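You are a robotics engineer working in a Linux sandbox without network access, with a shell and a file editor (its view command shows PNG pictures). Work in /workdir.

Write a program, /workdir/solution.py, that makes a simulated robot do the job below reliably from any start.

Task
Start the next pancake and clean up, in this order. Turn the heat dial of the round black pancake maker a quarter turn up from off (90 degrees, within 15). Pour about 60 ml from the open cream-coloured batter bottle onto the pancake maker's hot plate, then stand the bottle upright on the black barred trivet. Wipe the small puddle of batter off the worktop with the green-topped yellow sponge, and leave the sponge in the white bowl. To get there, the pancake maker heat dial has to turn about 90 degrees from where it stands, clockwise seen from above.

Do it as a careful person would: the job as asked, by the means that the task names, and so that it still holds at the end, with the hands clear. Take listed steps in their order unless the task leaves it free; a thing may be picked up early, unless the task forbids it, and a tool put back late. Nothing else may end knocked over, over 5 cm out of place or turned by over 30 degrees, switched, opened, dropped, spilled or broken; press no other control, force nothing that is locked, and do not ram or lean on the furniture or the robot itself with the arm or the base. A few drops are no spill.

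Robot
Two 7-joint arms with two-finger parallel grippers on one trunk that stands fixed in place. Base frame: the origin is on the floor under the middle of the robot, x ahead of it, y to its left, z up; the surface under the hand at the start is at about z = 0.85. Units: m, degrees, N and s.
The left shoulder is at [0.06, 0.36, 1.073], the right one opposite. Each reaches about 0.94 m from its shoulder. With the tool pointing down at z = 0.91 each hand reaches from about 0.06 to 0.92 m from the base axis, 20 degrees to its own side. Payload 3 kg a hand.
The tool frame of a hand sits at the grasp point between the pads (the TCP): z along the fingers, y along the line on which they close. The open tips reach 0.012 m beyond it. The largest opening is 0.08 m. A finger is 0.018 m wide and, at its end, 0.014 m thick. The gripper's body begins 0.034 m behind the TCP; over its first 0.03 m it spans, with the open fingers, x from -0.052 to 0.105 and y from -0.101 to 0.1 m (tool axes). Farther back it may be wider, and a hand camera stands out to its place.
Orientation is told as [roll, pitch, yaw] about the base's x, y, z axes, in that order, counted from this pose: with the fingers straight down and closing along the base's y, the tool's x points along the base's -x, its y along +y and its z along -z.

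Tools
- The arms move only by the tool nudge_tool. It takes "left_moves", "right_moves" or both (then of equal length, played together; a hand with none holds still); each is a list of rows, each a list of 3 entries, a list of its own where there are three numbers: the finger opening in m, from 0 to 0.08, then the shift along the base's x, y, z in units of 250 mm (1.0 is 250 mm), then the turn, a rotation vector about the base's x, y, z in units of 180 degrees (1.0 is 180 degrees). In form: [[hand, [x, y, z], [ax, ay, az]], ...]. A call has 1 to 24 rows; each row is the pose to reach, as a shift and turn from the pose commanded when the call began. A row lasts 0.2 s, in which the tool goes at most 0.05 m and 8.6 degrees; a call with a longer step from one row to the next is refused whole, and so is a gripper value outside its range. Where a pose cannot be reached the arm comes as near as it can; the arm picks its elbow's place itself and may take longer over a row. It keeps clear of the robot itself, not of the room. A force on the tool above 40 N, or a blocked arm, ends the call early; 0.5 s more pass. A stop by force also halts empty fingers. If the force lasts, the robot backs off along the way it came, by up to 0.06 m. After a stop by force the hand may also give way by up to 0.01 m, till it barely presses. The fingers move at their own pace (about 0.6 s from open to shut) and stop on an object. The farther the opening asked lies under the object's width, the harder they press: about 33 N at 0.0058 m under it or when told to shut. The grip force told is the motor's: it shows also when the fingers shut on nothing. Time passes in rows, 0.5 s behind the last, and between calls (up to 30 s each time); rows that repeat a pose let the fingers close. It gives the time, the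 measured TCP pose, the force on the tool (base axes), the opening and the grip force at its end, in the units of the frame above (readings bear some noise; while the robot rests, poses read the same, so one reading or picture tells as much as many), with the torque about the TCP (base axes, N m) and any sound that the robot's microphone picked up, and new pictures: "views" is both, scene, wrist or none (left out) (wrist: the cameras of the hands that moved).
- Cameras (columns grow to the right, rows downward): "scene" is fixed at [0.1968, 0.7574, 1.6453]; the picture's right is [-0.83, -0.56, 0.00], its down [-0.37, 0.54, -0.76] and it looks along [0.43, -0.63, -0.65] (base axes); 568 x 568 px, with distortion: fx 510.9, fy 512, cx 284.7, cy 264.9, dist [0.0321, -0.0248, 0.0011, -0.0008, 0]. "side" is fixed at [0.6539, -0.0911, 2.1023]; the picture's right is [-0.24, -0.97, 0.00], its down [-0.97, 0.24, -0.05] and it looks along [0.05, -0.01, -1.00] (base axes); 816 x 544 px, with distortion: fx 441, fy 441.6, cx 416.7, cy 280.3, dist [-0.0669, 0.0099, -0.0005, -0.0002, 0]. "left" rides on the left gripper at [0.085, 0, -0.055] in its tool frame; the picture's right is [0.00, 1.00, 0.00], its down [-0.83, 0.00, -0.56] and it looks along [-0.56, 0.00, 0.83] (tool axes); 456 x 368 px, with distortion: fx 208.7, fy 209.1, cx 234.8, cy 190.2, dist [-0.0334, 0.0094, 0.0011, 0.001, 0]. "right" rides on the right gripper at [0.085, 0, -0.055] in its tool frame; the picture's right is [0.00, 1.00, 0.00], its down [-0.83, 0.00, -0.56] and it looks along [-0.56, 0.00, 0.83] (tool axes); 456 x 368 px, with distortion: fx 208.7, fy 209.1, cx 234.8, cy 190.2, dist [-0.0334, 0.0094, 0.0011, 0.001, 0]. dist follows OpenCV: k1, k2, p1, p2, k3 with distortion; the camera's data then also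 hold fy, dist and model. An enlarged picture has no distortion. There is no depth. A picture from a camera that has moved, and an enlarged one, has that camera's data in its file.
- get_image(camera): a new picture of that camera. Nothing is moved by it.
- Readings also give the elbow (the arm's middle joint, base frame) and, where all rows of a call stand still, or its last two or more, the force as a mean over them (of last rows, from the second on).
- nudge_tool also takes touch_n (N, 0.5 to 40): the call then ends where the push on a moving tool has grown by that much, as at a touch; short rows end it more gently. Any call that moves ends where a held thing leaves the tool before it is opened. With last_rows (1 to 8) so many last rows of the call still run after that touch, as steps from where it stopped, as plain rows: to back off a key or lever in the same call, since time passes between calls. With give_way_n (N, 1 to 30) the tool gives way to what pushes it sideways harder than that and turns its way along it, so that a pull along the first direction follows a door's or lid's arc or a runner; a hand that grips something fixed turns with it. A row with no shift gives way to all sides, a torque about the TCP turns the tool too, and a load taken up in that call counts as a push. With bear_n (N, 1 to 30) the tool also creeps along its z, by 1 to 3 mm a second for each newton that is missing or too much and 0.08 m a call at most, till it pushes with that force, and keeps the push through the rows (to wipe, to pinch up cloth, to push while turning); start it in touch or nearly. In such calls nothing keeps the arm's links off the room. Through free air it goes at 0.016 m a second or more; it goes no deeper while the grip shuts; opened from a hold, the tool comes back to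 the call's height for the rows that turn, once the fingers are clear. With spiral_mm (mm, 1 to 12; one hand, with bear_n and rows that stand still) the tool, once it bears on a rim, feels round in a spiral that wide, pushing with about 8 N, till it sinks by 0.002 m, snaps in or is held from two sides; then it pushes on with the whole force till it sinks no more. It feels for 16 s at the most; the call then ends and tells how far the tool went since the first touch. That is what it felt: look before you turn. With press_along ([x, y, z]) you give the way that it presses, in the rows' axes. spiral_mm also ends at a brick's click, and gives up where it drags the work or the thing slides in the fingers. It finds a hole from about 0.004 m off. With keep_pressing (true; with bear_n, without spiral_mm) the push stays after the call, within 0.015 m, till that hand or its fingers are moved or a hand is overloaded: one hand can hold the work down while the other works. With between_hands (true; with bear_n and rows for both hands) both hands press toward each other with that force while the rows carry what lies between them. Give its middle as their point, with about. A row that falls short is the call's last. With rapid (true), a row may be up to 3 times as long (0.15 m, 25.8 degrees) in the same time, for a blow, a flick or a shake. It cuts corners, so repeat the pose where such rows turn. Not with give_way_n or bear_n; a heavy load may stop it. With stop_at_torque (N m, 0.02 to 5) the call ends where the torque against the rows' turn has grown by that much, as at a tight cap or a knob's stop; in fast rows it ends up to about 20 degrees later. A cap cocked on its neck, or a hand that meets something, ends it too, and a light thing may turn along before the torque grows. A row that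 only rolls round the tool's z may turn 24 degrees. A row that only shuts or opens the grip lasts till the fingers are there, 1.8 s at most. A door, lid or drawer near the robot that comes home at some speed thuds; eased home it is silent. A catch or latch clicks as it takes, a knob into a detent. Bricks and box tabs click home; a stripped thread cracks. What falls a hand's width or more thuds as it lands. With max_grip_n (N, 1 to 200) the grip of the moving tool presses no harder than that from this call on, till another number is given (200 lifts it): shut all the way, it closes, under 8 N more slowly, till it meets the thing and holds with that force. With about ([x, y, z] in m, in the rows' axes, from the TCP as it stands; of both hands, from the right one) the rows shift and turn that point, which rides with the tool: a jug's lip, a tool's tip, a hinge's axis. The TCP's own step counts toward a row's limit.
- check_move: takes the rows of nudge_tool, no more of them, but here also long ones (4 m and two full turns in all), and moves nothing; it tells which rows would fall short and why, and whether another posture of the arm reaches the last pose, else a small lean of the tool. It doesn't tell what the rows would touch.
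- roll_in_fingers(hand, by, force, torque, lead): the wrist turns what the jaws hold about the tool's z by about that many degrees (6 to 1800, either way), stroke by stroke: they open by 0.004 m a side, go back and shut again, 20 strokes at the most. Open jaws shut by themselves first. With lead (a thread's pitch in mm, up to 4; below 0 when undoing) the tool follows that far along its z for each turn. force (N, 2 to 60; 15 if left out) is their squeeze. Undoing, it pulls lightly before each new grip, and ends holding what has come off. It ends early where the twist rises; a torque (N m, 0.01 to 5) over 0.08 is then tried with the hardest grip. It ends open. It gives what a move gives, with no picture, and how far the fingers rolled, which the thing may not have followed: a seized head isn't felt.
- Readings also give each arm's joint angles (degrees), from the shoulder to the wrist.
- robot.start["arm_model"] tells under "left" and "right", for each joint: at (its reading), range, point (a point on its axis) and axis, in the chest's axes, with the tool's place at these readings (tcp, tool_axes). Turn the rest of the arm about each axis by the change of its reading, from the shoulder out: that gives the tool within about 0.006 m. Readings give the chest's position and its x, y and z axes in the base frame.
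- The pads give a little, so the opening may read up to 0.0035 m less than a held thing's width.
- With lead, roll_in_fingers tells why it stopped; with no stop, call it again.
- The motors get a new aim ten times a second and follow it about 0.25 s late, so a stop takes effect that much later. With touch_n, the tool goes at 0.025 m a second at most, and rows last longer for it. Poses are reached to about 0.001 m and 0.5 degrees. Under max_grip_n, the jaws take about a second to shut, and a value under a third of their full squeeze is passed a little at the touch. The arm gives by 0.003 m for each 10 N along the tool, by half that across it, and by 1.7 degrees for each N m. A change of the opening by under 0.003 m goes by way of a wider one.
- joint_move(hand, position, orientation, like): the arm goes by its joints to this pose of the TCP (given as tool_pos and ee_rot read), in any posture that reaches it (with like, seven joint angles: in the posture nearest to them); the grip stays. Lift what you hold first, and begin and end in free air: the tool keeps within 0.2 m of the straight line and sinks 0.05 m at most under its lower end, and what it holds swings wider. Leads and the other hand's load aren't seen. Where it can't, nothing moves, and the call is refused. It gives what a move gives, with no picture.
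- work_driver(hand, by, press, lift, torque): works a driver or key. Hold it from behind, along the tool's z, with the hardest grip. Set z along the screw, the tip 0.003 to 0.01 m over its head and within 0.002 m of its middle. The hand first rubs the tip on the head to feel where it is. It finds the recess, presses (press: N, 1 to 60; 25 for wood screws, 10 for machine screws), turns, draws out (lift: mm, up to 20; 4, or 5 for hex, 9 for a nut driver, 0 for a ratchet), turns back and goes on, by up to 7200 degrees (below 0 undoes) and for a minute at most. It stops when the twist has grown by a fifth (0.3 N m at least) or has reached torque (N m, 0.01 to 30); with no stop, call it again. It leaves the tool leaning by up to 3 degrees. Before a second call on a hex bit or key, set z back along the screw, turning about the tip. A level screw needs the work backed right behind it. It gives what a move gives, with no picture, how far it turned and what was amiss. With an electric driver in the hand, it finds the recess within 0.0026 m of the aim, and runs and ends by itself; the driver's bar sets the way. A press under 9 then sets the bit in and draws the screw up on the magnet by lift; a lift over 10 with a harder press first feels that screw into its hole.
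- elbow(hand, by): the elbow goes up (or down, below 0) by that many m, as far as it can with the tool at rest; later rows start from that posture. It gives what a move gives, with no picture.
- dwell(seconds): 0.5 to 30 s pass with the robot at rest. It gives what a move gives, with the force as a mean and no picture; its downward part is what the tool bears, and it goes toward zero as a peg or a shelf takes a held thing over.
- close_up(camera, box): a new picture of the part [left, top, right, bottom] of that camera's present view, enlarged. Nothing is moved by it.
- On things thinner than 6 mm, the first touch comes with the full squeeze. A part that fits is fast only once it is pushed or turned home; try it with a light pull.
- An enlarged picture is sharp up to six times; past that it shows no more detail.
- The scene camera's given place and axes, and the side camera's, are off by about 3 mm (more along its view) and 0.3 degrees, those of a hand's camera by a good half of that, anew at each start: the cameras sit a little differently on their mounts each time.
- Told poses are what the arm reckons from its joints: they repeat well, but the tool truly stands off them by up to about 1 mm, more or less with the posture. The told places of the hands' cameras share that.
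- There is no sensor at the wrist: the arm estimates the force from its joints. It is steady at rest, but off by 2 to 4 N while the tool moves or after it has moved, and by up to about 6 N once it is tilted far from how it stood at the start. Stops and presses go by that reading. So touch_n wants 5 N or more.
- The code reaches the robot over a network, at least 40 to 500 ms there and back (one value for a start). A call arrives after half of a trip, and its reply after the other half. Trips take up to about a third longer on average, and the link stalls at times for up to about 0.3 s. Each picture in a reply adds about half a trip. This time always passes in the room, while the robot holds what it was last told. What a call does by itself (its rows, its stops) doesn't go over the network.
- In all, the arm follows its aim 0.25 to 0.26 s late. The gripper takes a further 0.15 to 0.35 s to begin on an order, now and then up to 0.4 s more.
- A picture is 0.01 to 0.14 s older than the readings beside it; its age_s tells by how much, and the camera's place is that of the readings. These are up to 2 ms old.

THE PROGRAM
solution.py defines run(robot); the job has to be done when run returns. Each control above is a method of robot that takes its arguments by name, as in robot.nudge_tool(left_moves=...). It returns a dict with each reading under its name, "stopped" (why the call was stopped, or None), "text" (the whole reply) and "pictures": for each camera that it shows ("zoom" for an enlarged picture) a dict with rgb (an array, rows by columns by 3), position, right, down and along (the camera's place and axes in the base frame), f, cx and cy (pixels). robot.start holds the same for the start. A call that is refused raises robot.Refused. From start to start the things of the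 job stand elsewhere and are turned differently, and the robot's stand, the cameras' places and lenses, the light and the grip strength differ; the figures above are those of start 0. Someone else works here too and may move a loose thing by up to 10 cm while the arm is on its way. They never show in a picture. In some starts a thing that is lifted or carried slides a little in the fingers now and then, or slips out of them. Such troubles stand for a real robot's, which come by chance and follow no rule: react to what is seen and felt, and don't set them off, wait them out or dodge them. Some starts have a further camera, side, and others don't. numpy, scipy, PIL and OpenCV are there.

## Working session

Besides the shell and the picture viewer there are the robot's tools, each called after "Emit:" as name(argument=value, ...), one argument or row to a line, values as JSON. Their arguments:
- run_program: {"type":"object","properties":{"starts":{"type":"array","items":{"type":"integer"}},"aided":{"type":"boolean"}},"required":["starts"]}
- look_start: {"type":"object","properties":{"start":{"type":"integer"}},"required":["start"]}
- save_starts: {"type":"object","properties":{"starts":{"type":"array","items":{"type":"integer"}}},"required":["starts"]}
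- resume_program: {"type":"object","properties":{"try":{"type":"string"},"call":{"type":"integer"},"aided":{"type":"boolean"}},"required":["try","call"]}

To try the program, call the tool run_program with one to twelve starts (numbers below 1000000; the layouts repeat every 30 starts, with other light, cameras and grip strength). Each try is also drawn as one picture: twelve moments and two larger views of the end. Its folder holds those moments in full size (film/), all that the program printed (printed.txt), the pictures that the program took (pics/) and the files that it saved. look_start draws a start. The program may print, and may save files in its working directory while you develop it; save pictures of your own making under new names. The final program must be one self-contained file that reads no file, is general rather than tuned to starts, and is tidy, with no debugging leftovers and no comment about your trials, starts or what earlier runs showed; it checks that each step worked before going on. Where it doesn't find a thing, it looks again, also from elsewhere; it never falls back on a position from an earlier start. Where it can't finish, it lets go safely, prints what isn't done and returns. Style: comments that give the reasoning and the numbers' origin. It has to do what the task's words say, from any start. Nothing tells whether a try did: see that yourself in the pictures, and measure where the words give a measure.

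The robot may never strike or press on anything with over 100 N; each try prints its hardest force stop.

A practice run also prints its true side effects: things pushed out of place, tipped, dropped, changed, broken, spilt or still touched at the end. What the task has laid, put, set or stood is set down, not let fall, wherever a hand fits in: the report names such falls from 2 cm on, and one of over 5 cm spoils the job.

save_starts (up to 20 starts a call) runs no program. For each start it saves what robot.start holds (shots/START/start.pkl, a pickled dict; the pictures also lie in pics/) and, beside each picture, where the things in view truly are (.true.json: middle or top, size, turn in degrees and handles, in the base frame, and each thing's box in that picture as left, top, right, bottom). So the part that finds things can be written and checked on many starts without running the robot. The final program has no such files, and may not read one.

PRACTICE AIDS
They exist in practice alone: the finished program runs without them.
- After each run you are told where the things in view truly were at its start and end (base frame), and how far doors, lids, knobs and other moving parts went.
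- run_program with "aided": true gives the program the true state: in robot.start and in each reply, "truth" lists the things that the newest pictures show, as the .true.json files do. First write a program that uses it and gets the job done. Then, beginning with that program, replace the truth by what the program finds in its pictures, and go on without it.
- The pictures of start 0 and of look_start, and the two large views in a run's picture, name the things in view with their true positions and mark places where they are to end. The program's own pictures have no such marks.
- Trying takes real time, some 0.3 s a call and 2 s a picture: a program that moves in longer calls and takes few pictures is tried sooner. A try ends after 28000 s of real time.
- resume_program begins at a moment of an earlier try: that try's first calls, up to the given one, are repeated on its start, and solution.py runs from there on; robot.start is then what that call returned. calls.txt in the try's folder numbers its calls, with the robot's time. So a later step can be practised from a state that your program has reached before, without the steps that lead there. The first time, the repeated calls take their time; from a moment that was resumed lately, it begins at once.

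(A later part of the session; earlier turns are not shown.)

```bash
cd /workdir && cat build.sh && wc -l src/*.py && cat src/p0_head.py && cat src/p1_arm.py
```

```text
#!/bin/sh
cd /workdir
{ cat src/p0_head.py src/p1_arm.py; echo; echo; cat src/p2_see.py; echo; cat src/p3_job.py; [ -n "$1" ] && cat "$1"; } > solution.py
python3 -c "import ast;ast.parse(open('/workdir/solution.py').read())"
  118 src/p0_head.py
  166 src/p1_arm.py
  223 src/p2_see.py
  620 src/p3_job.py
 1127 total
"""Start the next pancake and clean up.

The left hand turns the heat dial and serves as a movable eye. The right hand
pours, stands the bottle on the trivet, wipes the puddle up and leaves the
sponge in the bowl. Things are found by their known shape and colour, looked
for again just before they are touched, and every step is checked by sight or
by feel. Units are metres, degrees, newtons and millilitres, in the base frame.
"""
from collections import namedtuple
from contextlib import suppress
from itertools import product

import cv2
import numpy as np
from scipy import ndimage
from scipy.spatial.transform import Rotation

# Sizes of the things themselves; tops are heights above the floor.
WORKTOP, HOT_PLATE_TOP, TRIVET_TOP, BOWL_TOP = 0.85, 0.916, 0.868, 0.918
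DIAL_FROM_MIDDLE, DIAL_HEIGHT, DIAL_LEAN, KNOB_HEIGHT = 0.181, 0.888, 23.4, 0.014
SPONGE_LENGTH, SPONGE_WIDTH, SPONGE_THICKNESS = 0.09, 0.06, 0.032
BOTTLE_RADIUS, BOTTLE_HEIGHT, LABEL_TOP = 0.042, 0.212, 0.143
# Points on the bottle's body, shoulder and neck: radius, height over the foot, change of radius with height.
BOTTLE_PROFILE = np.array([(BOTTLE_RADIUS, h, 0) for h in np.linspace(0.02, 0.148, 9)]
                          + [(0.0413, 0.157, -0.11), (0.039, 0.168, -0.37), (0.0365, 0.175, -0.37),
                             (0.033, 0.1812, -0.89), (0.029, 0.1857, -0.89)]
                          + [(0.02, h, 0) for h in (0.197, 0.203, 0.209)])

OPEN, SHUT = 0.08, 0.0
UP = np.array([0.0, 0.0, 1.0])
# The hand camera's place in the tool frame, and the angle of its view to the fingers.
CAMERA_PLACE, CAMERA_SLANT = np.array([0.085, 0.0, -0.055]), 34.0


class Setback(Exception):
    """A step did not go as it should; the message says what was seen or felt."""


# ---------------------------------------------------------------- geometry

Pose = namedtuple("Pose", "place axes")  # the columns of axes are the tool's x, y and z


def unit(v):
    return v / np.linalg.norm(v, axis=-1, keepdims=True)


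def heading(degrees):
    """Level unit vector(s) at that angle from the base's x."""
    a = np.radians(degrees)
    return np.stack([np.cos(a), np.sin(a), np.zeros_like(a)], axis=-1)


def bearing(v):
    return np.degrees(np.arctan2(v[1], v[0]))


def turn(axis, degrees):
    return Rotation.from_rotvec(np.radians(degrees) * np.asarray(axis, float)).as_matrix()


def at_height(point, z):
    return np.array([point[0], point[1], z])


def apart(a, b):
    """Distance of two points as seen from above."""
    return float(np.hypot(a[0] - b[0], a[1] - b[1]))


def tool_axes(roll, pitch, yaw):
    """Tool axes for an orientation as the robot tells it."""
    return Rotation.from_euler("xyz", [roll, pitch, yaw], degrees=True).as_matrix() @ np.diag([-1.0, 1.0, -1.0])


def pointing(fingers, camera_side):
    """Tool axes from two unit vectors at right angles: along the fingers and toward the camera."""
    return np.column_stack([camera_side, np.cross(fingers, camera_side), fingers])


def shifted(pose, by):
    return Pose(pose.place + by, pose.axes)


def backed(pose, distance):
    return shifted(pose, -distance * pose.axes[:, 2])


def between(a, b, share):
    spin = Rotation.from_matrix(b.axes @ np.swapaxes(a.axes, -1, -2)).as_rotvec()
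    return Pose(a.place + share * (b.place - a.place), Rotation.from_rotvec(share * spin).as_matrix() @ a.axes)


def steps_needed(a, b, metres, degrees):
    angle = np.degrees(Rotation.from_matrix(b.axes @ np.swapaxes(a.axes, -1, -2)).magnitude())
    length = np.linalg.norm(b.place - a.place, axis=-1)
    return max(1, int(np.ceil(max(np.max(length) / metres, np.max(angle) / degrees))))


def raised(pose, z):
    return Pose(at_height(pose.place, max(z, pose.place[2])), pose.axes)


def turned(pose, point, axis, degrees):
    spin = turn(axis, degrees)
    return Pose(point + spin @ (pose.place - point), spin @ pose.axes)


def viewpoint(target, distance, slant, yaw, high=0.0):
    """Pose from which the hand camera sees the target so many degrees high in its picture.

    The line of sight slants from straight down toward yaw.
    """
    axes = tool_axes(0, CAMERA_SLANT - slant - high, yaw)
    sight = np.sin(np.radians(slant)) * heading(yaw) - np.cos(np.radians(slant)) * UP
    return Pose(target - distance * sight - axes @ CAMERA_PLACE, axes)


# ---------------------------------------------------------------- the arms

# Balls that cover the right arm, fitted to its outline in the fixed cameras; the left is its mirror image.
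# Shoulder and elbow: offset along the joint's axis, radius. Upper arm: share of the way to joint 3, radius.
SHOULDER_BALLS = np.array([(-0.07, 0.062), (0.07, 0.062)])
UPPER_ARM_BALLS = np.array([(0.0, 0.075), (0.35, 0.065), (0.7, 0.06)])
ELBOW_BALLS = np.array([(-0.06, 0.055), (0.0, 0.06), (0.06, 0.055)])
# Forearm: offsets from the wrist along the axes of joints 5 and 6, radius.
FOREARM_BALLS = np.array([(-0.29, 0, 0.058), (-0.22, 0, 0.055), (-0.18, 0.05, 0.045), (-0.12, 0.08, 0.035),
                          (-0.06, 0.09, 0.04), (0, 0.08, 0.052), (0, 0.025, 0.053), (0, -0.03, 0.052)])
# Hand: place in the tool frame, radius.
HAND_BALLS = np.array([(0, 0, -0.25, 0.047), (0, 0, -0.195, 0.047), (0, 0, -0.14, 0.046), (0, -0.068, -0.125, 0.027),
                       (0.085, 0, -0.06, 0.026), (0.05, 0, -0.085, 0.018), (-0.037, 0, -0.06, 0.022)]
                      + [(0, y, z, 0.027) for y in np.linspace(-0.078, 0.078, 5) for z in (-0.058, -0.085)])
# Finger: place in the tool frame with y counted from the pad's face, radius.
FINGER_BALLS = np.array([(x, y, z, r) for x in (-0.004, 0.004) for y, z, r in
                         [(0.007, 0.005, 0.008), (0.009, -0.006, 0.009), (0.013, -0.017, 0.01), (0.014, -0.03, 0.014)]])
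# Obstacles are upright cylinders (x, y, radius, top). These two are always there: worktop and mast.
FIXTURES = [(0.0, 0.0, 9.0, WORKTOP), (-0.15, 0.0, 0.04, 3.0)]
NOTHING = np.zeros((0, 4))
ELBOW_STRETCHED = 27.0  # the reading of joint 4 at which the wrist is farthest from the shoulder


class Arm:
    """One arm: moves it, and rehearses routes on its joint model."""

    def __init__(self, robot, side):
        self.robot, self.side = robot, side
        self.mirror = 1 if side == "right" else -1
        model = robot.start["arm_model"][side]
        chest, origin = np.array(robot.start["chest axes"]), np.array(robot.start["chest position"])
        self.rest, self.limits = np.radians(model["at"]), np.radians(model["range"])
        self.pivots, self.spindles = np.array(model["point"]) @ chest + origin, unit(np.array(model["axis"]) @ chest)
        self.rest_pose = Pose(np.array(model["tcp"]) @ chest + origin, (np.array(model["tool_axes"]) @ chest).T)
        self.read(robot.start)
        self.aim = self.pose  # rows count from the commanded pose, not from the measured one
        self.grip = min(self.opening, OPEN)
        self.hindrance = None
        self.load = NOTHING  # balls in the tool frame that cover what the hand holds

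    def read(self, reply):
        self.pose = Pose(np.array(reply[self.side + "_tool_pos"]), tool_axes(*reply[self.side + "_ee_rot"]))
        self.opening = reply[self.side + "_opening"]
        self.force = np.array(reply[self.side + "_contact_force"])
        self.joints = np.radians(reply[self.side + "_joint angles"])

    def rows(self, poses):
        rows, last = [], np.zeros(3)
        for pose in poses:
            spin = Rotation.from_matrix(pose.axes @ self.aim.axes.T).as_rotvec() / np.pi
            last = spin - 2 * unit(spin) if np.linalg.norm(spin - last) > 1 else spin  # go on past a half turn
            rows.append([float(self.grip), ((pose.place - self.aim.place) / 0.25).tolist(), last.tolist()])
        return {self.side + "_moves": rows}

    def steps(self, route, pace, swing):
        """Poses that lead straight from one of the route to the next, at most pace metres and swing degrees apart."""
        poses, last = [], self.aim
        for pose in route:
            n = steps_needed(last, pose, pace, swing)
            poses += [between(last, pose, (i + 1) / n) for i in range(n)]
            last = pose
        return poses

    def reaches(self, route):
        """The robot's own verdict on a route; 24 such steps stay within the 4 m and two turns that it checks."""
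        return "fall short" not in self.robot.check_move(**self.rows(self.steps(route, 0.16, 29)[:24]))["text"]

    def play(self, poses, grip=None, **options):
        """Run one row for each pose. False if the arm was stopped or fell short."""
        self.grip = self.grip if grip is None else grip
        for first in range(0, len(poses), 24):
            batch = poses[first:first + 24]
            reply = self.robot.nudge_tool(**self.rows(batch), **options)
            self.read(reply)
            if reply["stopped"] or "out of reach" in reply["text"]:
                self.aim, self.hindrance = self.pose, reply["stopped"] or "out of reach"
                return False
            self.aim = batch[-1]
        return True

    def go(self, *route, grip=None, pace=0.04, swing=7.0, **options):
        return self.play(self.steps(route, pace, swing), grip, **options)

    def move(self, *route, **options):
        """Like go, for a route on which nothing should be in the way."""
        if not self.go(*route, **options):
            raise Setback(f"the {self.side} arm did not get through: {self.hindrance}")

    def set_grip(self, opening, **options):
        self.play([self.aim] * 2, opening, **options)

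    def chain(self, joints):
        """Tool pose, joint places and joint axes for each row of joint angles."""
        spin, shift = np.tile(np.eye(3), (len(joints), 1, 1)), np.zeros((len(joints), 3))
        pivots, spindles = [], []
        for pivot, spindle, angle in zip(self.pivots, self.spindles, (joints - self.rest).T):
            pivots.append(spin @ pivot + shift)
            spindles.append(spin @ spindle)
            spin = spin @ Rotation.from_rotvec(np.outer(angle, spindle)).as_matrix()
            shift = pivots[-1] - spin @ pivot
        tool = Pose(spin @ self.rest_pose.place + shift, spin @ self.rest_pose.axes)
        return tool, np.stack(pivots, 1), np.stack(spindles, 1)

    def balls(self, joints):
        """For each row of joint angles, the balls (x, y, z, radius) that cover arm, hand, fingers and load."""
        tool, at, axis = self.chain(joints)
        finger = FINGER_BALLS + [0, self.opening / 2, 0, 0]
        hand = np.vstack([HAND_BALLS * [1, self.mirror, 1, 1], finger, finger * [1, -1, 1, 1], self.load])
        centres = np.hstack([at[:, [1]] + SHOULDER_BALLS[:, :1] * axis[:, [1]],
                             at[:, [1]] + UPPER_ARM_BALLS[:, :1] * (at[:, [2]] - at[:, [1]]),
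                             at[:, [3]] + ELBOW_BALLS[:, :1] * axis[:, [3]],
                             at[:, [5]] + self.mirror * FOREARM_BALLS[:, :2] @ axis[:, 4:6],
                             tool.place[:, None] + hand[:, :3] @ np.swapaxes(tool.axes, 1, 2)])
        radii = np.hstack([part[:, -1] for part in (SHOULDER_BALLS, UPPER_ARM_BALLS, ELBOW_BALLS, FOREARM_BALLS, hand)])
        return np.dstack([centres, np.tile(radii, (len(joints), 1))])

    def body(self):
        return self.balls(self.joints[None])[0]

    def follow(self, joints, goal):
        """Joint angles for nearby goals, and what is left of the error. Like the arm, it moves its joints least."""
        for _ in range(3):
            tool, at, axis = self.chain(joints)
            twist = Rotation.from_matrix(goal.axes @ np.swapaxes(tool.axes, 1, 2)).as_rotvec()
            error = np.hstack([goal.place - tool.place, 0.3 * twist])
            rates = np.concatenate([np.cross(axis, tool.place[:, None] - at), 0.3 * axis], 2)
            change = rates @ np.linalg.solve(np.swapaxes(rates, 1, 2) @ rates + 1e-4 * np.eye(6), error[..., None])
            joints = np.clip(joints + np.clip(change[..., 0], -0.4, 0.4), *self.limits.T)
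        return joints, np.linalg.norm(error, axis=1)

    def margins(self, joints, cylinders, neighbour):
        """For each row of joint angles, the metres left to each obstacle, to the other arm and to the joints' ends."""
        balls = self.balls(joints)[:, :, None]
        x, y, radius, top = np.array(FIXTURES + cylinders).T
        beside = np.hypot(balls[..., 0] - x, balls[..., 1] - y) - radius
        gaps = np.hypot(np.maximum(beside, 0), np.maximum(balls[..., 2] - top, 0)) - balls[..., 3]
        gaps[:, -2 * len(FINGER_BALLS) - len(self.load):, 0] = np.inf  # fingers and load may near the worktop
        to_other = np.linalg.norm(balls[..., :3] - neighbour[:, :3], axis=-1) - balls[..., 3] - neighbour[:, 3]
        slack = np.degrees(np.hstack([joints - self.limits[:, 0], self.limits[:, 1] - joints]))
        # The robot keeps its arms some 3 cm apart. A degree left to a joint's end counts as 2 mm, and one left
        # to the stretched elbow as 0.5 mm: near that posture the arm no longer follows its model.
        return np.hstack([gaps.min(1), to_other.min(1) - 0.03, 0.002 * slack,
                          0.0005 * (np.degrees(joints[:, [3]]) - ELBOW_STRETCHED)])

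    def rehearse(self, routes, obstacles, other):
        """The least room, in metres, that each route leaves; below zero it cannot be driven.

        Routes are equally long lists of poses, and obstacles has a list of cylinders for each of their legs.
        """
        joints = np.tile(self.joints, (len(routes), 1))
        last, room = self.chain(joints)[0], np.full(len(routes), np.inf)
        neighbour = other.body()
        for goals, cylinders in zip(zip(*routes), obstacles):
            goal = Pose(np.array([p.place for p in goals]), np.array([p.axes for p in goals]))
            present = self.margins(self.joints[None], cylinders, neighbour)
            n = steps_needed(last, goal, 0.025, 6)
            for i in range(n):
                before = joints
                joints, error = self.follow(joints, between(last, goal, (i + 1) / n))
                margins = self.margins(joints, cylinders, neighbour)
                margins[margins > present - 0.003] = np.inf  # a tight place may always be left
                whirl = np.degrees(np.abs(joints - before).max(1))  # over 24 degrees a step at a singular posture
                room = np.minimum.reduce([room, margins.min(1), 0.002 * (24 - whirl),
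                                          np.where(error > 0.002, -error, np.inf)])
            last = goal
        return room
```

```bash
cd /workdir && cat src/p3_job.py | head -420
```

```text
# ---------------------------------------------------------------- finding things and getting about

THINGS = (*DISCS, "bottle", "sponge")
CLEAR_HEIGHT = 1.2  # from here on a hand, however it is turned, passes over the bottle
ENOUGH_ROOM = 0.012  # twice the error of the arm's model
PARKING = {"left": np.array([0.45, 0.6, 1.25]), "right": np.array([0.6, -0.38, 1.25])}
# Views of these places from half a metre cover the work area between them.
STATIONS = {"left": [(0.68, 0.33), (0.55, 0.1), (0.55, 0.5), (0.55, -0.3)],
            "right": [(0.54, -0.05), (0.66, -0.36), (0.85, -0.3), (0.48, -0.5), (0.45, -0.2), (0.7, 0.05)]}


def bottle_balls(foot, axis=UP):
    """Balls that cover the bottle, body and neck."""
    sizes = [(height, BOTTLE_RADIUS + 0.002) for height in np.linspace(0.02, 0.16, 7)] + [(0.2, 0.024)]
    return np.array([(*(foot + height * axis), radius) for height, radius in sizes])


def hidden_share(eye, points, balls):
    """The share of the points that lie behind one of the balls."""
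    sights, offsets = points - eye, balls[:, None, :3] - eye
    along = np.clip(np.sum(offsets * sights, -1) / np.sum(sights * sights, -1), 0, 1)
    return np.mean(np.any(np.linalg.norm(offsets - along[..., None] * sights, axis=-1) < balls[:, 3:], 0))


class Kitchen:
    """The two arms, the cameras, and where the things were last seen."""

    def __init__(self, robot):
        self.robot = robot
        self.left, self.right = Arm(robot, "left"), Arm(robot, "right")
        self.places, self.casts = {}, {}
        self.held = None  # the name of what the right hand holds
        for camera in ("scene", "left", "right"):
            self.spot(self.view(camera, robot.start["pictures"][camera]))

    def other(self, arm):
        return self.left if arm is self.right else self.right

    def standing_bottle(self):
        return bottle_balls(self.places["bottle"]) if "bottle" in self.places and self.held != "bottle" else NOTHING

    def obstacles(self, but=None):
        """Cylinders round the things that stand on the worktop."""
        cylinders = []
        for name, place in self.places.items():
            x, y = place[:2]
            if name in (but, self.held):
                continue
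            if name == "bottle":  # it would tip and spill, so it gets 15 mm more
                cylinders += [(x, y, 0.057, place[2] + 0.195), (x, y, 0.035, place[2] + BOTTLE_HEIGHT + 0.015)]
            elif name == "sponge":
                cylinders += [(x, y, 0.054, WORKTOP + SPONGE_THICKNESS)]
            elif name == "bowl":  # posts along the rim, as the hand has to reach in
                cylinders += [(*post[:2], 0.003, BOWL_TOP) for post in place + 0.073 * heading(np.arange(0, 360, 18))]
            else:
                cylinders += [(x, y, DISCS[name].radius + 0.005, DISCS[name].height + 0.004)]
        return cylinders

    def view(self, camera, picture, hide=NOTHING):
        view = View(picture, np.vstack([self.left.body(), self.right.body(), hide]), self.casts.get(camera))
        self.casts[camera] = view.cast
        return view

    def look(self, camera, hide=NOTHING):
        return self.view(camera, self.robot.get_image(camera=camera)["pictures"][camera], hide)

    def look_closely(self, camera, point, radius):
        """An enlarged view of what is within the radius of a point."""
        view = self.look(camera)
        size = np.array(view.tones.shape[1::-1])
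        half = size / size.min() * radius * view.focal[0] / np.linalg.norm(point - view.eye)
        if np.any(2 * half >= size):
            return view
        middle = np.clip(view.pixels(point), half, size - half)
        box = np.hstack([middle - half, middle + half]).astype(int).tolist()
        return self.view(camera, self.robot.close_up(camera=camera, box=box)["pictures"]["zoom"])

    def locate(self, name, view, area, proof):
        if name == "bottle":
            return find_bottle(view, area, self.places[name][2] if name in self.places else WORKTOP)
        if name == "sponge":
            return find_sponge(view, area)
        place, score = find_disc(view, area, DISCS[name], proof)
        return place if score > proof else None

    def spot(self, view, names=THINGS):
        """Note where the view shows those things, and tell which of them it shows."""
        found = []
        for name in names:
            place = None if name == self.held else self.locate(name, view, WORK_AREA, 0.6)
            if place is not None:
                found.append(name)
                # A view from afar is less exact, so it only counts where it brings news.
                if apart(place, view.eye) < 0.35 or name not in self.places or apart(place, self.places[name]) > NEARBY:
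                    self.places[name] = place
        return found

    def confirm(self, name, view):
        """The thing's place if it is still where it was, else None. That takes less proof than to find it."""
        place = self.locate(name, view, (self.places[name], 0.12), 0.35)
        return place if place is not None and apart(place, self.places[name]) < NEARBY else None

    def check_place(self, name, view):
        place = self.confirm(name, view)
        if place is None:
            raise Setback(f"the {name} is no longer where it was")
        self.places[name] = place

    def travel(self, arm, endings, costs=0.0, target=None):
        """Go to the first pose of the best of the endings, and tell which that is.

        An ending lists the poses that are to follow, in which the target is no obstacle. Of those with
        enough room the cheapest wins. Low, direct ways come first; the others go by a pose that points
        down, which settles the way round that the wrist turns.
        """
        def route(ending, height, yaw):
            start, end = (raised(pose, max(height, min(arm.aim.place[2], ending[0].place[2])))
                          for pose in (arm.aim, ending[0]))
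            half = between(start, end, 0.5)
            return [start, half if yaw is None else Pose(half.place, tool_axes(0, 0, yaw)), end] + ending

        obstacles = [self.obstacles()] * 4 + [self.obstacles(but=target)] * (len(endings[0]) - 1)
        best_merit, choice = -np.inf, None
        for yaw, height in product((None, 110, 40, -40), (0.93, 1.06, CLEAR_HEIGHT)):
            routes = [route(ending, height, yaw) for ending in endings]
            room = arm.rehearse(routes, obstacles, self.other(arm))
            merit = np.where(room > 0, np.minimum(room, ENOUGH_ROOM) - costs + np.min(costs), -np.inf)
            for i in np.argsort(-merit)[:6]:
                if merit[i] > best_merit + 0.002 and arm.reaches(routes[i]):
                    best_merit, choice = merit[i], (i, routes[i])
                    self.dbg = (yaw, height, int(i), round(room[i], 3), int((room > 0).sum()), len(room))
            if best_merit > ENOUGH_ROOM - 0.003:
                break
        if choice is None:
            raise Setback(f"the {arm.side} arm has no clear way")
        arm.move(*choice[1][:4], **(dict(pace=0.025, swing=5) if len(arm.load) else {}))
        return choice[0]

    def park(self, arm):
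        """Go out of the way. An empty arm also takes up its first posture again, as the elbow wanders with time."""
        self.travel(arm, [[Pose(PARKING[arm.side], tool_axes(0, 0, 0))]])
        if not len(arm.load):
            with suppress(self.robot.Refused):
                arm.read(self.robot.joint_move(hand=arm.side, position=PARKING[arm.side].tolist(),
                                               orientation=[0, 0, 0], like=np.degrees(arm.rest).tolist()))

    def watch(self, arm, target, distance, past=NOTHING):
        """Bring the arm's camera to where it sees the most round the target, from as near overhead as it can."""
        high = 26 if len(arm.load) else 10  # what the hand holds fills the lower part of the picture
        ways = list(product((0, 0.06), (5, 20, 35, 50), range(-150, 121, 30)))
        poses = [viewpoint(target, distance - nearer, slant, yaw, high) for nearer, slant, yaw in ways]
        rim = target + 0.09 * heading(np.arange(0, 360, 15))
        balls = np.vstack([self.other(arm).body(), self.standing_bottle(), past])
        hidden = np.array([hidden_share(pose.place + pose.axes @ CAMERA_PLACE, rim, balls) for pose in poses])
        self.travel(arm, [[pose] for pose in poses], 0.02 * hidden + np.abs(ways) @ [0.03, 6e-5, 1e-5])

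    def find(self, name, arm, distance, past=NOTHING):
        """Look for a thing where it was last seen, then from the arm's stations. Gives the view that shows it."""
        last = [(self.places[name], distance)] if name in self.places else []
        for target, distance in last + [(station, 0.5) for station in STATIONS[arm.side]]:
            try:
                self.watch(arm, at_height(target, WORKTOP), distance, past)
            except Setback:
                self.check_hold()
                continue
            view = self.look(arm.side)
            if name in self.spot(view) or (last and self.confirm(name, view) is not None):
                return view
        raise Setback(f"the {name} is not to be seen")

    def holding(self):
        """Whether the right hand's opening is that of what it took."""
        return self.held is not None and self.right.opening > {"bottle": 0.069, "sponge": 0.004}[self.held]

    def check_hold(self):
        if self.held and not self.holding():
            raise Setback(f"the {self.held} has slipped out of the hand")


# ---------------------------------------------------------------- the job

TRIES = 10
# The bottle is 4 mm wider than the hand opens, so the finger tips pinch it this far short of its axis,
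# near the height of its centre of mass when tipped. They are told this opening, which gives the full squeeze.
PINCH_DEPTH, PINCH_HEIGHT, PINCH = 0.018, 0.095, 0.064
CARRY_HEIGHT = HOT_PLATE_TOP + 0.129  # the pouring hand is on edge and reaches 0.1 m down
# The batter starts to run a little short of level. At this tilt it runs at 3.2 ml a row,
# and tipping in and out adds as much as 5.6 rows.
DOSE, POUR_TILT, FLOW, TIPPING_ROWS = 60, 91.5, 3.2, 5.6
POOL_DEPTH = 0.0036  # batter spreads on the hot plate till it is this deep
SPONGE_GRIP = 0.024  # height of the grip over the sponge's underside: the tips stay 12 mm off the worktop
SPONGE_OPENING = SPONGE_WIDTH + 0.012  # no wider than need be, as it may lie close beside something
SPONGE_IN_BOWL = 0.875  # the sponge is longer than the bowl's bottom and comes to rest at this height
SPONGE_BALLS = np.array([(x, y, 0.008, 0.022) for x in (-0.032, 0, 0.032) for y in (-0.017, 0, 0.017)])


def pinch_pose(foot, way):
    """The hand, level and pointing that way, with the bottle between its tips."""
    return Pose(foot + PINCH_HEIGHT * UP - PINCH_DEPTH * heading(way), pointing(heading(way), UP))


def freed(pose):
    """Where the hand goes from a bottle that it has let go of."""
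    return shifted(backed(pose, 0.06), -0.02 * UP)


def tipped(pose, degrees):
    return turned(pose, pose.place, pose.axes[:, 2], -degrees)


class Job(Kitchen):
    """The steps of the job. Each can be begun again after a setback."""

    def __init__(self, robot):
        super().__init__(robot)
        self.taken_at = None  # the right hand's pose when it took what it holds
        self.bottle_home = None  # where the bottle stood at first: a free spot to put it down on
        self.firm_opening = None  # the hand's opening before the bottle was lifted
        self.doses = 0
        self.puddle = None

    def take_stock(self):
        """Learn what stands where before any hand goes low."""
        self.park(self.left)
        for station in STATIONS["right"][:2]:
            self.watch(self.right, at_height(station, WORKTOP), 0.5)
            self.spot(self.look("right"))
        for name in ("bottle", "trivet", "sponge", "bowl"):
            if name not in self.places:
                self.find(name, self.right, 0.5)
        self.park(self.right)

    # ---- the dial

    def turn_dial(self):
        arm = self.left
        view = self.find("pancake maker", arm, 0.5)
        facing = find_panel(view, self.places["pancake maker"])
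        if facing is None:
            raise Setback("the control panel is not to be seen")
        guess = at_height(self.places["pancake maker"] + DIAL_FROM_MIDDLE * heading(facing), DIAL_HEIGHT)
        off, _, into = panel_axes(facing)

        def read(roll):
            self.travel(arm, [[turned(viewpoint(guess, 0.17, DIAL_LEAN, facing + 180), guess, into, roll)]])
            reading = read_dial(self.look_closely("left", guess, 0.055), guess, facing)
            if reading is None:
                raise Setback("the dial is not where the pancake maker was")
            return reading

        first, angle = read(0)
        if abs(angle - 90) > 8:
            # The camera's error turns with it, so the true middle is the point that it turns about.
            second, _ = read(-90)
            if apart(first, second) > 0.012:
                raise Setback("the pancake maker has moved")
            pivot = (first + second + turn(into, -90) @ (second - first)) / 2
            # The tips take the upper 6 mm of the knob's bar.
            at_off = Pose(pivot - (KNOB_HEIGHT + 0.0055) * into, pointing(into, -off))
            start, end = (turned(at_off, pivot, into, a) for a in (angle, 90))
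            self.travel(arm, [[backed(start, 0.07), start, end]], target="pancake maker")
            arm.move(backed(start, 0.04), grip=0.03)
            arm.move(start, pace=0.005, touch_n=12)
            arm.set_grip(SHUT, max_grip_n=15)
            if not 0.003 < arm.opening < 0.012:  # the bar is 8 mm wide
                raise Setback("the fingers have not got the dial's bar")
            arm.move(end)
            arm.set_grip(0.03)
            arm.move(backed(end, 0.07), pace=0.02)
            arm.grip = OPEN
            _, angle = read(0)
        if abs(angle - 90) > 8:
            raise Setback(f"the dial stands at {angle:.0f} degrees")
        print(f"The heat dial stands at {angle:.0f} degrees.")

    # ---- the bottle

    def pouring_pose(self, way):
        """The upright bottle, placed so that when tipped to the left its stream meets the hot plate's middle."""
        return raised(pinch_pose(self.places["pancake maker"] - 0.135 * heading(way + 90), way), CARRY_HEIGHT)

    def take_bottle(self):
        arm = self.right
        self.park(self.left)
        self.find("bottle", arm, 0.5)
        foot, ready = self.places["bottle"], self.pouring_pose(0)
        ways, endings = list(product(range(-80, 21, 10), (-1, 1))), []
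        for way, side in ways:
            grip = pinch_pose(foot, way)
            endings.append([shifted(backed(grip, 0.1), 0.21 * UP), backed(grip, 0.1), grip,
                            backed(pinch_pose(foot, way + 15 * side), 0.02), freed(grip), raised(grip, CARRY_HEIGHT),
                            ready, tipped(ready, POUR_TILT)])
        way, side = ways[self.travel(arm, endings, [3e-5 * abs(w + 7 * s + 40) for w, s in ways], "bottle")]

        # Come down behind it and close in, looking at each stage whether it is still there.
        self.check_place("bottle", self.look("right"))
        foot = self.places["bottle"]
        for back, up in ((0.1, 0.1), (0.1, 0.0), (0.045, 0.0)):
            arm.move(shifted(backed(pinch_pose(foot, way), back), up * UP), pace=0.025)
            seen, clarity = fit_bottle(self.look("right"), foot, 0.04)
            if clarity < 0.55 or apart(seen, foot) > NEARBY:
                raise Setback("the bottle is no longer where it was")
            foot = seen
        if self.bottle_home is None:
            self.bottle_home = foot
        self.pinch_bottle(foot, way, side)
        self.held, self.firm_opening = "bottle", arm.opening
        arm.load = bottle_balls(np.array([-PINCH_HEIGHT, 0, PINCH_DEPTH]), np.array([1, 0, 0]))
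        arm.move(shifted(arm.aim, 0.01 * UP), pace=0.004)  # a poor hold fails here, where that does no harm
        self.check_hold()
        arm.move(raised(arm.aim, CARRY_HEIGHT), pace=0.015)
        self.check_pinch()

    def pinch_bottle(self, foot, way, side):
        """Get a firm hold of the bottle, turning the hand to that side if need be.

        The wall has flats, 30 degrees apart. Where the tips meet steep ones they slide and close by a millimetre
        or more. That turns the bottle to a quarter of a flat from a good hold, one way or the other; if they
        close by much more, it is half a flat off. A slight push seats the bottle between the tips.
        """
        arm, swing = self.right, 0.0
        for push, allowed, step in [(0.005, 0.0009, 5), (0.003, 0.0009, -7.5), (0.003, 0.0009, 5),
                                    (0.003, 0.002, -7.5), (0.003, 0.003, 0)]:
            grip = pinch_pose(foot, way + side * swing)
            arm.move(backed(grip, 0.02), pace=0.015, swing=4)
            arm.move(backed(grip, -push), pace=0.004)
            wide = arm.opening
            arm.set_grip(PINCH, max_grip_n=200)
            closed_by = wide - arm.opening
            foot = self.places["bottle"] = foot + (push + 1.3 * closed_by) * grip.axes[:, 2]
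            if closed_by < allowed:
                return
            arm.set_grip(OPEN)
            arm.move(backed(arm.aim, 0.015))
            swing += step if closed_by < 0.007 else np.copysign(15, 7 - swing)
        raise Setback("the fingers get no firm hold of the bottle")

    def check_pinch(self):
        """The tips can bear little sliding, so a bottle that has begun to slide is put down and taken anew."""
        arm = self.right
        self.check_hold()
        if arm.opening < self.firm_opening - 0.0008:
            raise Setback("the bottle has slid toward the finger tips")
        foot = arm.pose.place + PINCH_DEPTH * arm.pose.axes[:, 2] - PINCH_HEIGHT * UP
        if bottle_sag(self.look("right"), foot) > 0.012:
            raise Setback("the bottle has slid down between the fingers")

    def tip(self, upright, tilt, rows):
        """Pour for so many rows. All the flow falls within one call, so delays between calls add nothing."""
        def play(tilts):
            return self.right.play([tipped(upright, t) for t in tilts])

        through = play([*np.linspace(5, tilt - 11.5, 16), tilt - 8.5, tilt - 6.5])
        if through:
            self.doses += 1
            through = play(tilt - np.array([4.5, 2.5, 1] + [0] * rows + [3.5, 9.5]))
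        self.right.move(upright, swing=6)
        if not through:
            raise Setback(f"the pour was cut short: {self.right.hindrance}")

    def poured(self):
        """Millilitres of batter on the hot plate, by the area that it has spread to."""
        self.robot.dwell(seconds=3)
        pool = find_batter(self.look("left"), (self.places["pancake maker"], 0.11), HOT_PLATE_TOP + POOL_DEPTH)
        return len(pool) * 0.002 ** 2 * POOL_DEPTH * 1e6

    def pour(self):
        if self.held != "bottle":
            self.take_bottle()
        pouring = tipped(self.pouring_pose(0), POUR_TILT)
        in_sight = np.vstack([HAND_BALLS, self.right.load])
        in_sight[:, :3] = pouring.place + in_sight[:, :3] @ pouring.axes.T
        self.find("pancake maker", self.left, 0.5, in_sight)
        ways = np.array([0, -10, 10, -20, 20])
        endings = [[pose, tipped(pose, POUR_TILT + 5)] for pose in map(self.pouring_pose, ways)]
        upright = endings[self.travel(self.right, endings, 5e-5 * abs(ways))][0]
        self.check_pinch()
        self.check_place("pancake maker", self.look("left"))

        rows, tilt = round(DOSE / FLOW - TIPPING_ROWS), POUR_TILT
        amount = self.poured() if self.doses else 0.0
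        while amount < DOSE / 4:  # an emptier bottle has to be tipped farther
            if self.doses > 3:
                raise Setback("no batter shows on the hot plate")
            tilt = POUR_TILT + 3 * self.doses
            self.tip(upright, tilt, rows)
            amount = self.poured()
        print(f"About {amount:.0f} ml of batter are on the hot plate.")
        if amount < 0.75 * DOSE:
            # More batter thickens the pancake without widening it, so the rest is timed by the flow just seen.
            # One more degree makes up for the lower level.
            more = (DOSE / amount - 1) * (rows + TIPPING_ROWS) - TIPPING_ROWS
            self.tip(upright, tilt + 1, int(np.clip(more, 0, 19)))
            print(f"Topped up to about {DOSE} ml.")

    def carry_bottle_over(self, foot, target=None):
        """Bring the bottle above that place, turning it least. Gives the pose in which it will stand there."""
        swings = np.arange(-120, 121, 10)
        downs = [pinch_pose(foot, bearing(self.right.aim.axes[:, 2]) + swing) for swing in swings]
        endings = [[raised(down, CARRY_HEIGHT), down, freed(down), raised(freed(down), CLEAR_HEIGHT)] for down in downs]
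        return downs[self.travel(self.right, endings, 3e-5 * abs(swings), target)]

    def set_bottle_down(self, down):
        arm = self.right
        arm.go(shifted(down, 0.02 * UP), pace=0.005, touch_n=7)  # it touches sooner if it has slid
        if arm.go(shifted(down, -0.008 * UP), pace=0.003, touch_n=7):
            raise Setback("nothing bears the bottle")
        self.let_go(OPEN)
        self.places["bottle"] = down.place + PINCH_DEPTH * down.axes[:, 2] - PINCH_HEIGHT * UP
        # A tilted bottle jams between the open fingers. Stroking it down as they go back frees it without a drag.
        away = freed(arm.aim)
        arm.move(backed(away, -0.05), pace=0.004)
        arm.move(away, pace=0.01)
        arm.move(raised(away, CLEAR_HEIGHT))

    def let_go(self, opening):
        self.right.set_grip(opening, max_grip_n=200)
        self.held, self.right.load = None, NOTHING
```

```bash
cd /workdir && sed -n 420,640p src/p3_job.py
```

```text
        self.held, self.right.load = None, NOTHING

    def stand_bottle(self):
        arm = self.right
        if self.held == "bottle":
            self.check_pinch()
            self.park(self.left)
        else:
            self.find("trivet", arm, 0.5)
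            self.find("bottle", arm, 0.5)
            if self.bottle_on_trivet():
                return
            self.take_bottle()
        trivet = self.places["trivet"]
        down = self.carry_bottle_over(trivet, "trivet")
        self.check_hold()

        # The bottle hides the trivet from the hand that holds it, so another camera has to look.
        if self.confirm("trivet", self.look_closely("scene", trivet, 0.22)) is None:
            self.watch(self.left, trivet, 0.75)
            if self.confirm("trivet", self.look_closely("left", trivet, 0.22)) is None:
                raise Setback("the trivet is no longer where it was")
            self.park(self.left)
        self.set_bottle_down(down)
        self.find("bottle", arm, 0.5)
        if not self.bottle_on_trivet():
            raise Setback("the bottle does not stand wholly on the trivet")
        print("The bottle stands on the trivet.")

    def bottle_on_trivet(self):
        return apart(self.places["bottle"], self.places["trivet"]) < DISCS["trivet"].radius - BOTTLE_RADIUS - 0.01

    # ---- the sponge

    def take_sponge(self):
        arm = self.right
        arm.grip = SPONGE_OPENING
        self.find("sponge", arm, 0.45)
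        along = (self.places["sponge"][2] + 90) % 180 - 90

        def grip(end, lean):
            yaw = along + (self.places["sponge"][2] - along + 90) % 180 - 90
            place = at_height(self.places["sponge"], WORKTOP + SPONGE_GRIP)
            return Pose(place, tool_axes(0, lean, yaw + end))

        ways = list(product((0, 180), (0, -10, 10, -20, 20)))
        endings = [[shifted(grip(*way), 0.12 * UP), grip(*way)] for way in ways]
        way = ways[self.travel(arm, endings, np.abs(ways) @ [5e-6, 3e-4], "sponge")]
        for up in (0.12, 0.04):
            arm.move(shifted(grip(*way), up * UP), pace=0.025)
            self.check_place("sponge", self.look("right", self.standing_bottle()))
        arm.move(shifted(grip(*way), 0.03 * UP))
        if not arm.go(grip(*way), pace=0.005, touch_n=10):  # it may lie on something
            arm.move(shifted(arm.aim, 0.004 * UP))
        arm.set_grip(SHUT, max_grip_n=12)  # squashes it to about half its width
        self.held, self.taken_at, arm.load = "sponge", arm.aim, SPONGE_BALLS
        arm.move(shifted(arm.aim, 0.06 * UP), pace=0.015)
        self.check_hold()

    def sponge_axes(self, yaw):
        """Tool axes that keep the sponge as level as it lay, with its length along yaw."""
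        return turn(UP, yaw + 90 - bearing(self.taken_at.axes[:, 1])) @ self.taken_at.axes

    def batter_on_worktop(self, target, distance, area):
        self.watch(self.right, at_height(target, WORKTOP), distance)
        self.check_hold()
        view = self.look("right", self.standing_bottle())
        self.spot(view, ["dinner plate"])
        # The pancakes have the batter's colour too.
        besides = [(self.places[name], DISCS[name].radius + 0.015) for name in DISCS if name in self.places]
        return find_batter(view, area, WORKTOP, besides)

    def find_puddle(self):
        for station in STATIONS["right"]:
            patch = self.batter_on_worktop(station, 0.45, WORK_AREA)
            if len(patch) > 150:  # 6 square centimetres: more than drops
                return patch.mean(0)
        raise Setback("the puddle is not to be seen")

    def stroke_over(self, patch):
        """Wipe across the patch and back, the sponge's long side ahead, in two lanes that overlap."""
        arm, middle = self.right, patch.mean(0)
        ways, endings = list(range(-150, 181, 30)), []
        for yaw in ways:
            endings.append([])
            for ahead, lane in ((heading(yaw + 90), 0.008), (heading(yaw - 90), -0.008)):
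                extent = (patch - middle) @ ahead
                start, end = (Pose(middle + lane * heading(yaw) + d * ahead + SPONGE_GRIP * UP, self.sponge_axes(yaw))
                              for d in (extent.min() - SPONGE_WIDTH / 2, extent.max() + 0.015))
                endings[-1] += [shifted(start, 0.06 * UP), start, end]
        strokes = endings[self.travel(arm, endings, 1e-5 * np.abs(ways))]
        for above, start, end in (strokes[:3], strokes[3:]):
            arm.move(shifted(start, 0.02 * UP), shifted(start, 0.004 * UP), pace=0.015)
            for poses in ([start] * 4, [between(start, end, share) for share in np.linspace(0, 1, 14)]):
                # The hand finds its own height by bearing down, so the rows keep to the one that it has.
                arm.play([Pose(at_height(p.place, arm.aim.place[2]), p.axes) for p in poses], bear_n=7)
                arm.aim = arm.pose
                self.check_hold()
            arm.move(shifted(arm.aim, 0.025 * UP), pace=0.015)
            arm.aim = arm.pose
        arm.move(shifted(arm.aim, 0.04 * UP))

    def wipe(self):
        if self.puddle is None:
            self.park(self.right)
            self.puddle = self.find_puddle()
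        if self.held != "sponge":
            self.take_sponge()
        for _ in range(4):
            patch = self.batter_on_worktop(self.puddle, 0.33, (self.puddle, 0.1))
            if len(patch) == 0:
                print("The puddle is wiped up.")
                return
            self.stroke_over(patch)
        raise Setback("batter stays on the worktop")

    def leave_sponge(self):
        arm = self.right
        if self.held != "sponge":
            if self.sponge_in_bowl():
                return
            self.take_sponge()
        self.find("bowl", arm, 0.38)

        # A far bowl is only reached with the hand leaning; the sponge's lower end then meets it sooner.
        def release(lean, yaw):
            place = at_height(self.places["bowl"], SPONGE_IN_BOWL + SPONGE_GRIP + 0.002 + 0.0005 * lean)
            return Pose(place, turn(heading(yaw - 90), lean) @ self.sponge_axes(yaw))

        ways = list(product((0, 10, 20, 30, 40), range(-60, 61, 20)))
        endings = [[shifted(release(*way), 0.11 * UP), release(*way)] for way in ways]
        way = ways[self.travel(arm, endings, np.abs(ways) @ [1e-4, 1e-5])]
        self.check_hold()
        self.check_place("bowl", self.look("right"))
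        arm.move(shifted(release(*way), 0.05 * UP), pace=0.025)
        arm.go(release(*way), pace=0.005, touch_n=7)
        self.let_go(SPONGE_OPENING)
        del self.places["sponge"]
        arm.move(shifted(release(*way), 0.11 * UP), pace=0.015)
        if not self.sponge_in_bowl():
            raise Setback("the sponge is not in the bowl")
        print("The sponge lies in the bowl.")

    def sponge_in_bowl(self):
        """Whether the sponge's colours, half as much as its top at least, centre on the bowl."""
        view = self.find("bowl", self.right, 0.4)
        points = grid((self.places["bowl"], 0.12), 0.002, SPONGE_IN_BOWL + SPONGE_THICKNESS)
        seen = points[sponge_green_or_yellow(view.tone(points))]
        return (len(seen) * 0.002 ** 2 > SPONGE_LENGTH * SPONGE_WIDTH / 2
                and apart(seen.mean(0), self.places["bowl"]) < 0.04)

    # ---- setbacks

    def put_back(self):
        """Return what the hand holds to where it was taken from."""
        if self.held == "bottle":
            self.set_bottle_down(self.carry_bottle_over(self.bottle_home))
        elif self.held == "sponge":
            self.travel(self.right, [[shifted(self.taken_at, 0.06 * UP)]])
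            self.right.go(self.taken_at, pace=0.005, touch_n=7)
            self.let_go(OPEN)
            self.draw_back(self.right)

    def draw_back(self, arm):
        if arm.aim.place[2] < CARRY_HEIGHT:
            arm.go(backed(arm.aim, 0.025), pace=0.01)
        if not len(arm.load):
            arm.grip = OPEN
        self.park(arm)

    def recover(self):
        """After a setback, the bottle is put down, empty hands open, and both arms draw back as far as they can."""
        if not self.holding():
            self.let_go(OPEN)
        self.left.set_grip(max(self.left.grip, 0.03))
        for arm in (self.left, self.right):
            with suppress(Setback, self.robot.Refused):
                if arm is self.right and self.held == "bottle":
                    self.put_back()
                self.draw_back(arm)

    def attempt(self, step):
        for _ in range(TRIES):
            try:
                step()
                return True
            except (Setback, self.robot.Refused) as setback:
                print(f"Setback: {setback}.")
                self.recover()
        return False


def run(robot):
    job = Job(robot)
    steps = [(job.take_stock, "finding the things"), (job.turn_dial, "turning the heat dial"),
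             (job.pour, "pouring the batter"), (job.stand_bottle, "standing the bottle on the trivet"),
             (job.wipe, "wiping up the puddle"), (job.leave_sponge, "leaving the sponge in the bowl")]
    while steps and job.attempt(steps[0][0]):
        steps.pop(0)
    job.attempt(job.put_back)
    print("Not done: " + ", ".join(name for _, name in steps) + "." if steps else "The job is done.")
```

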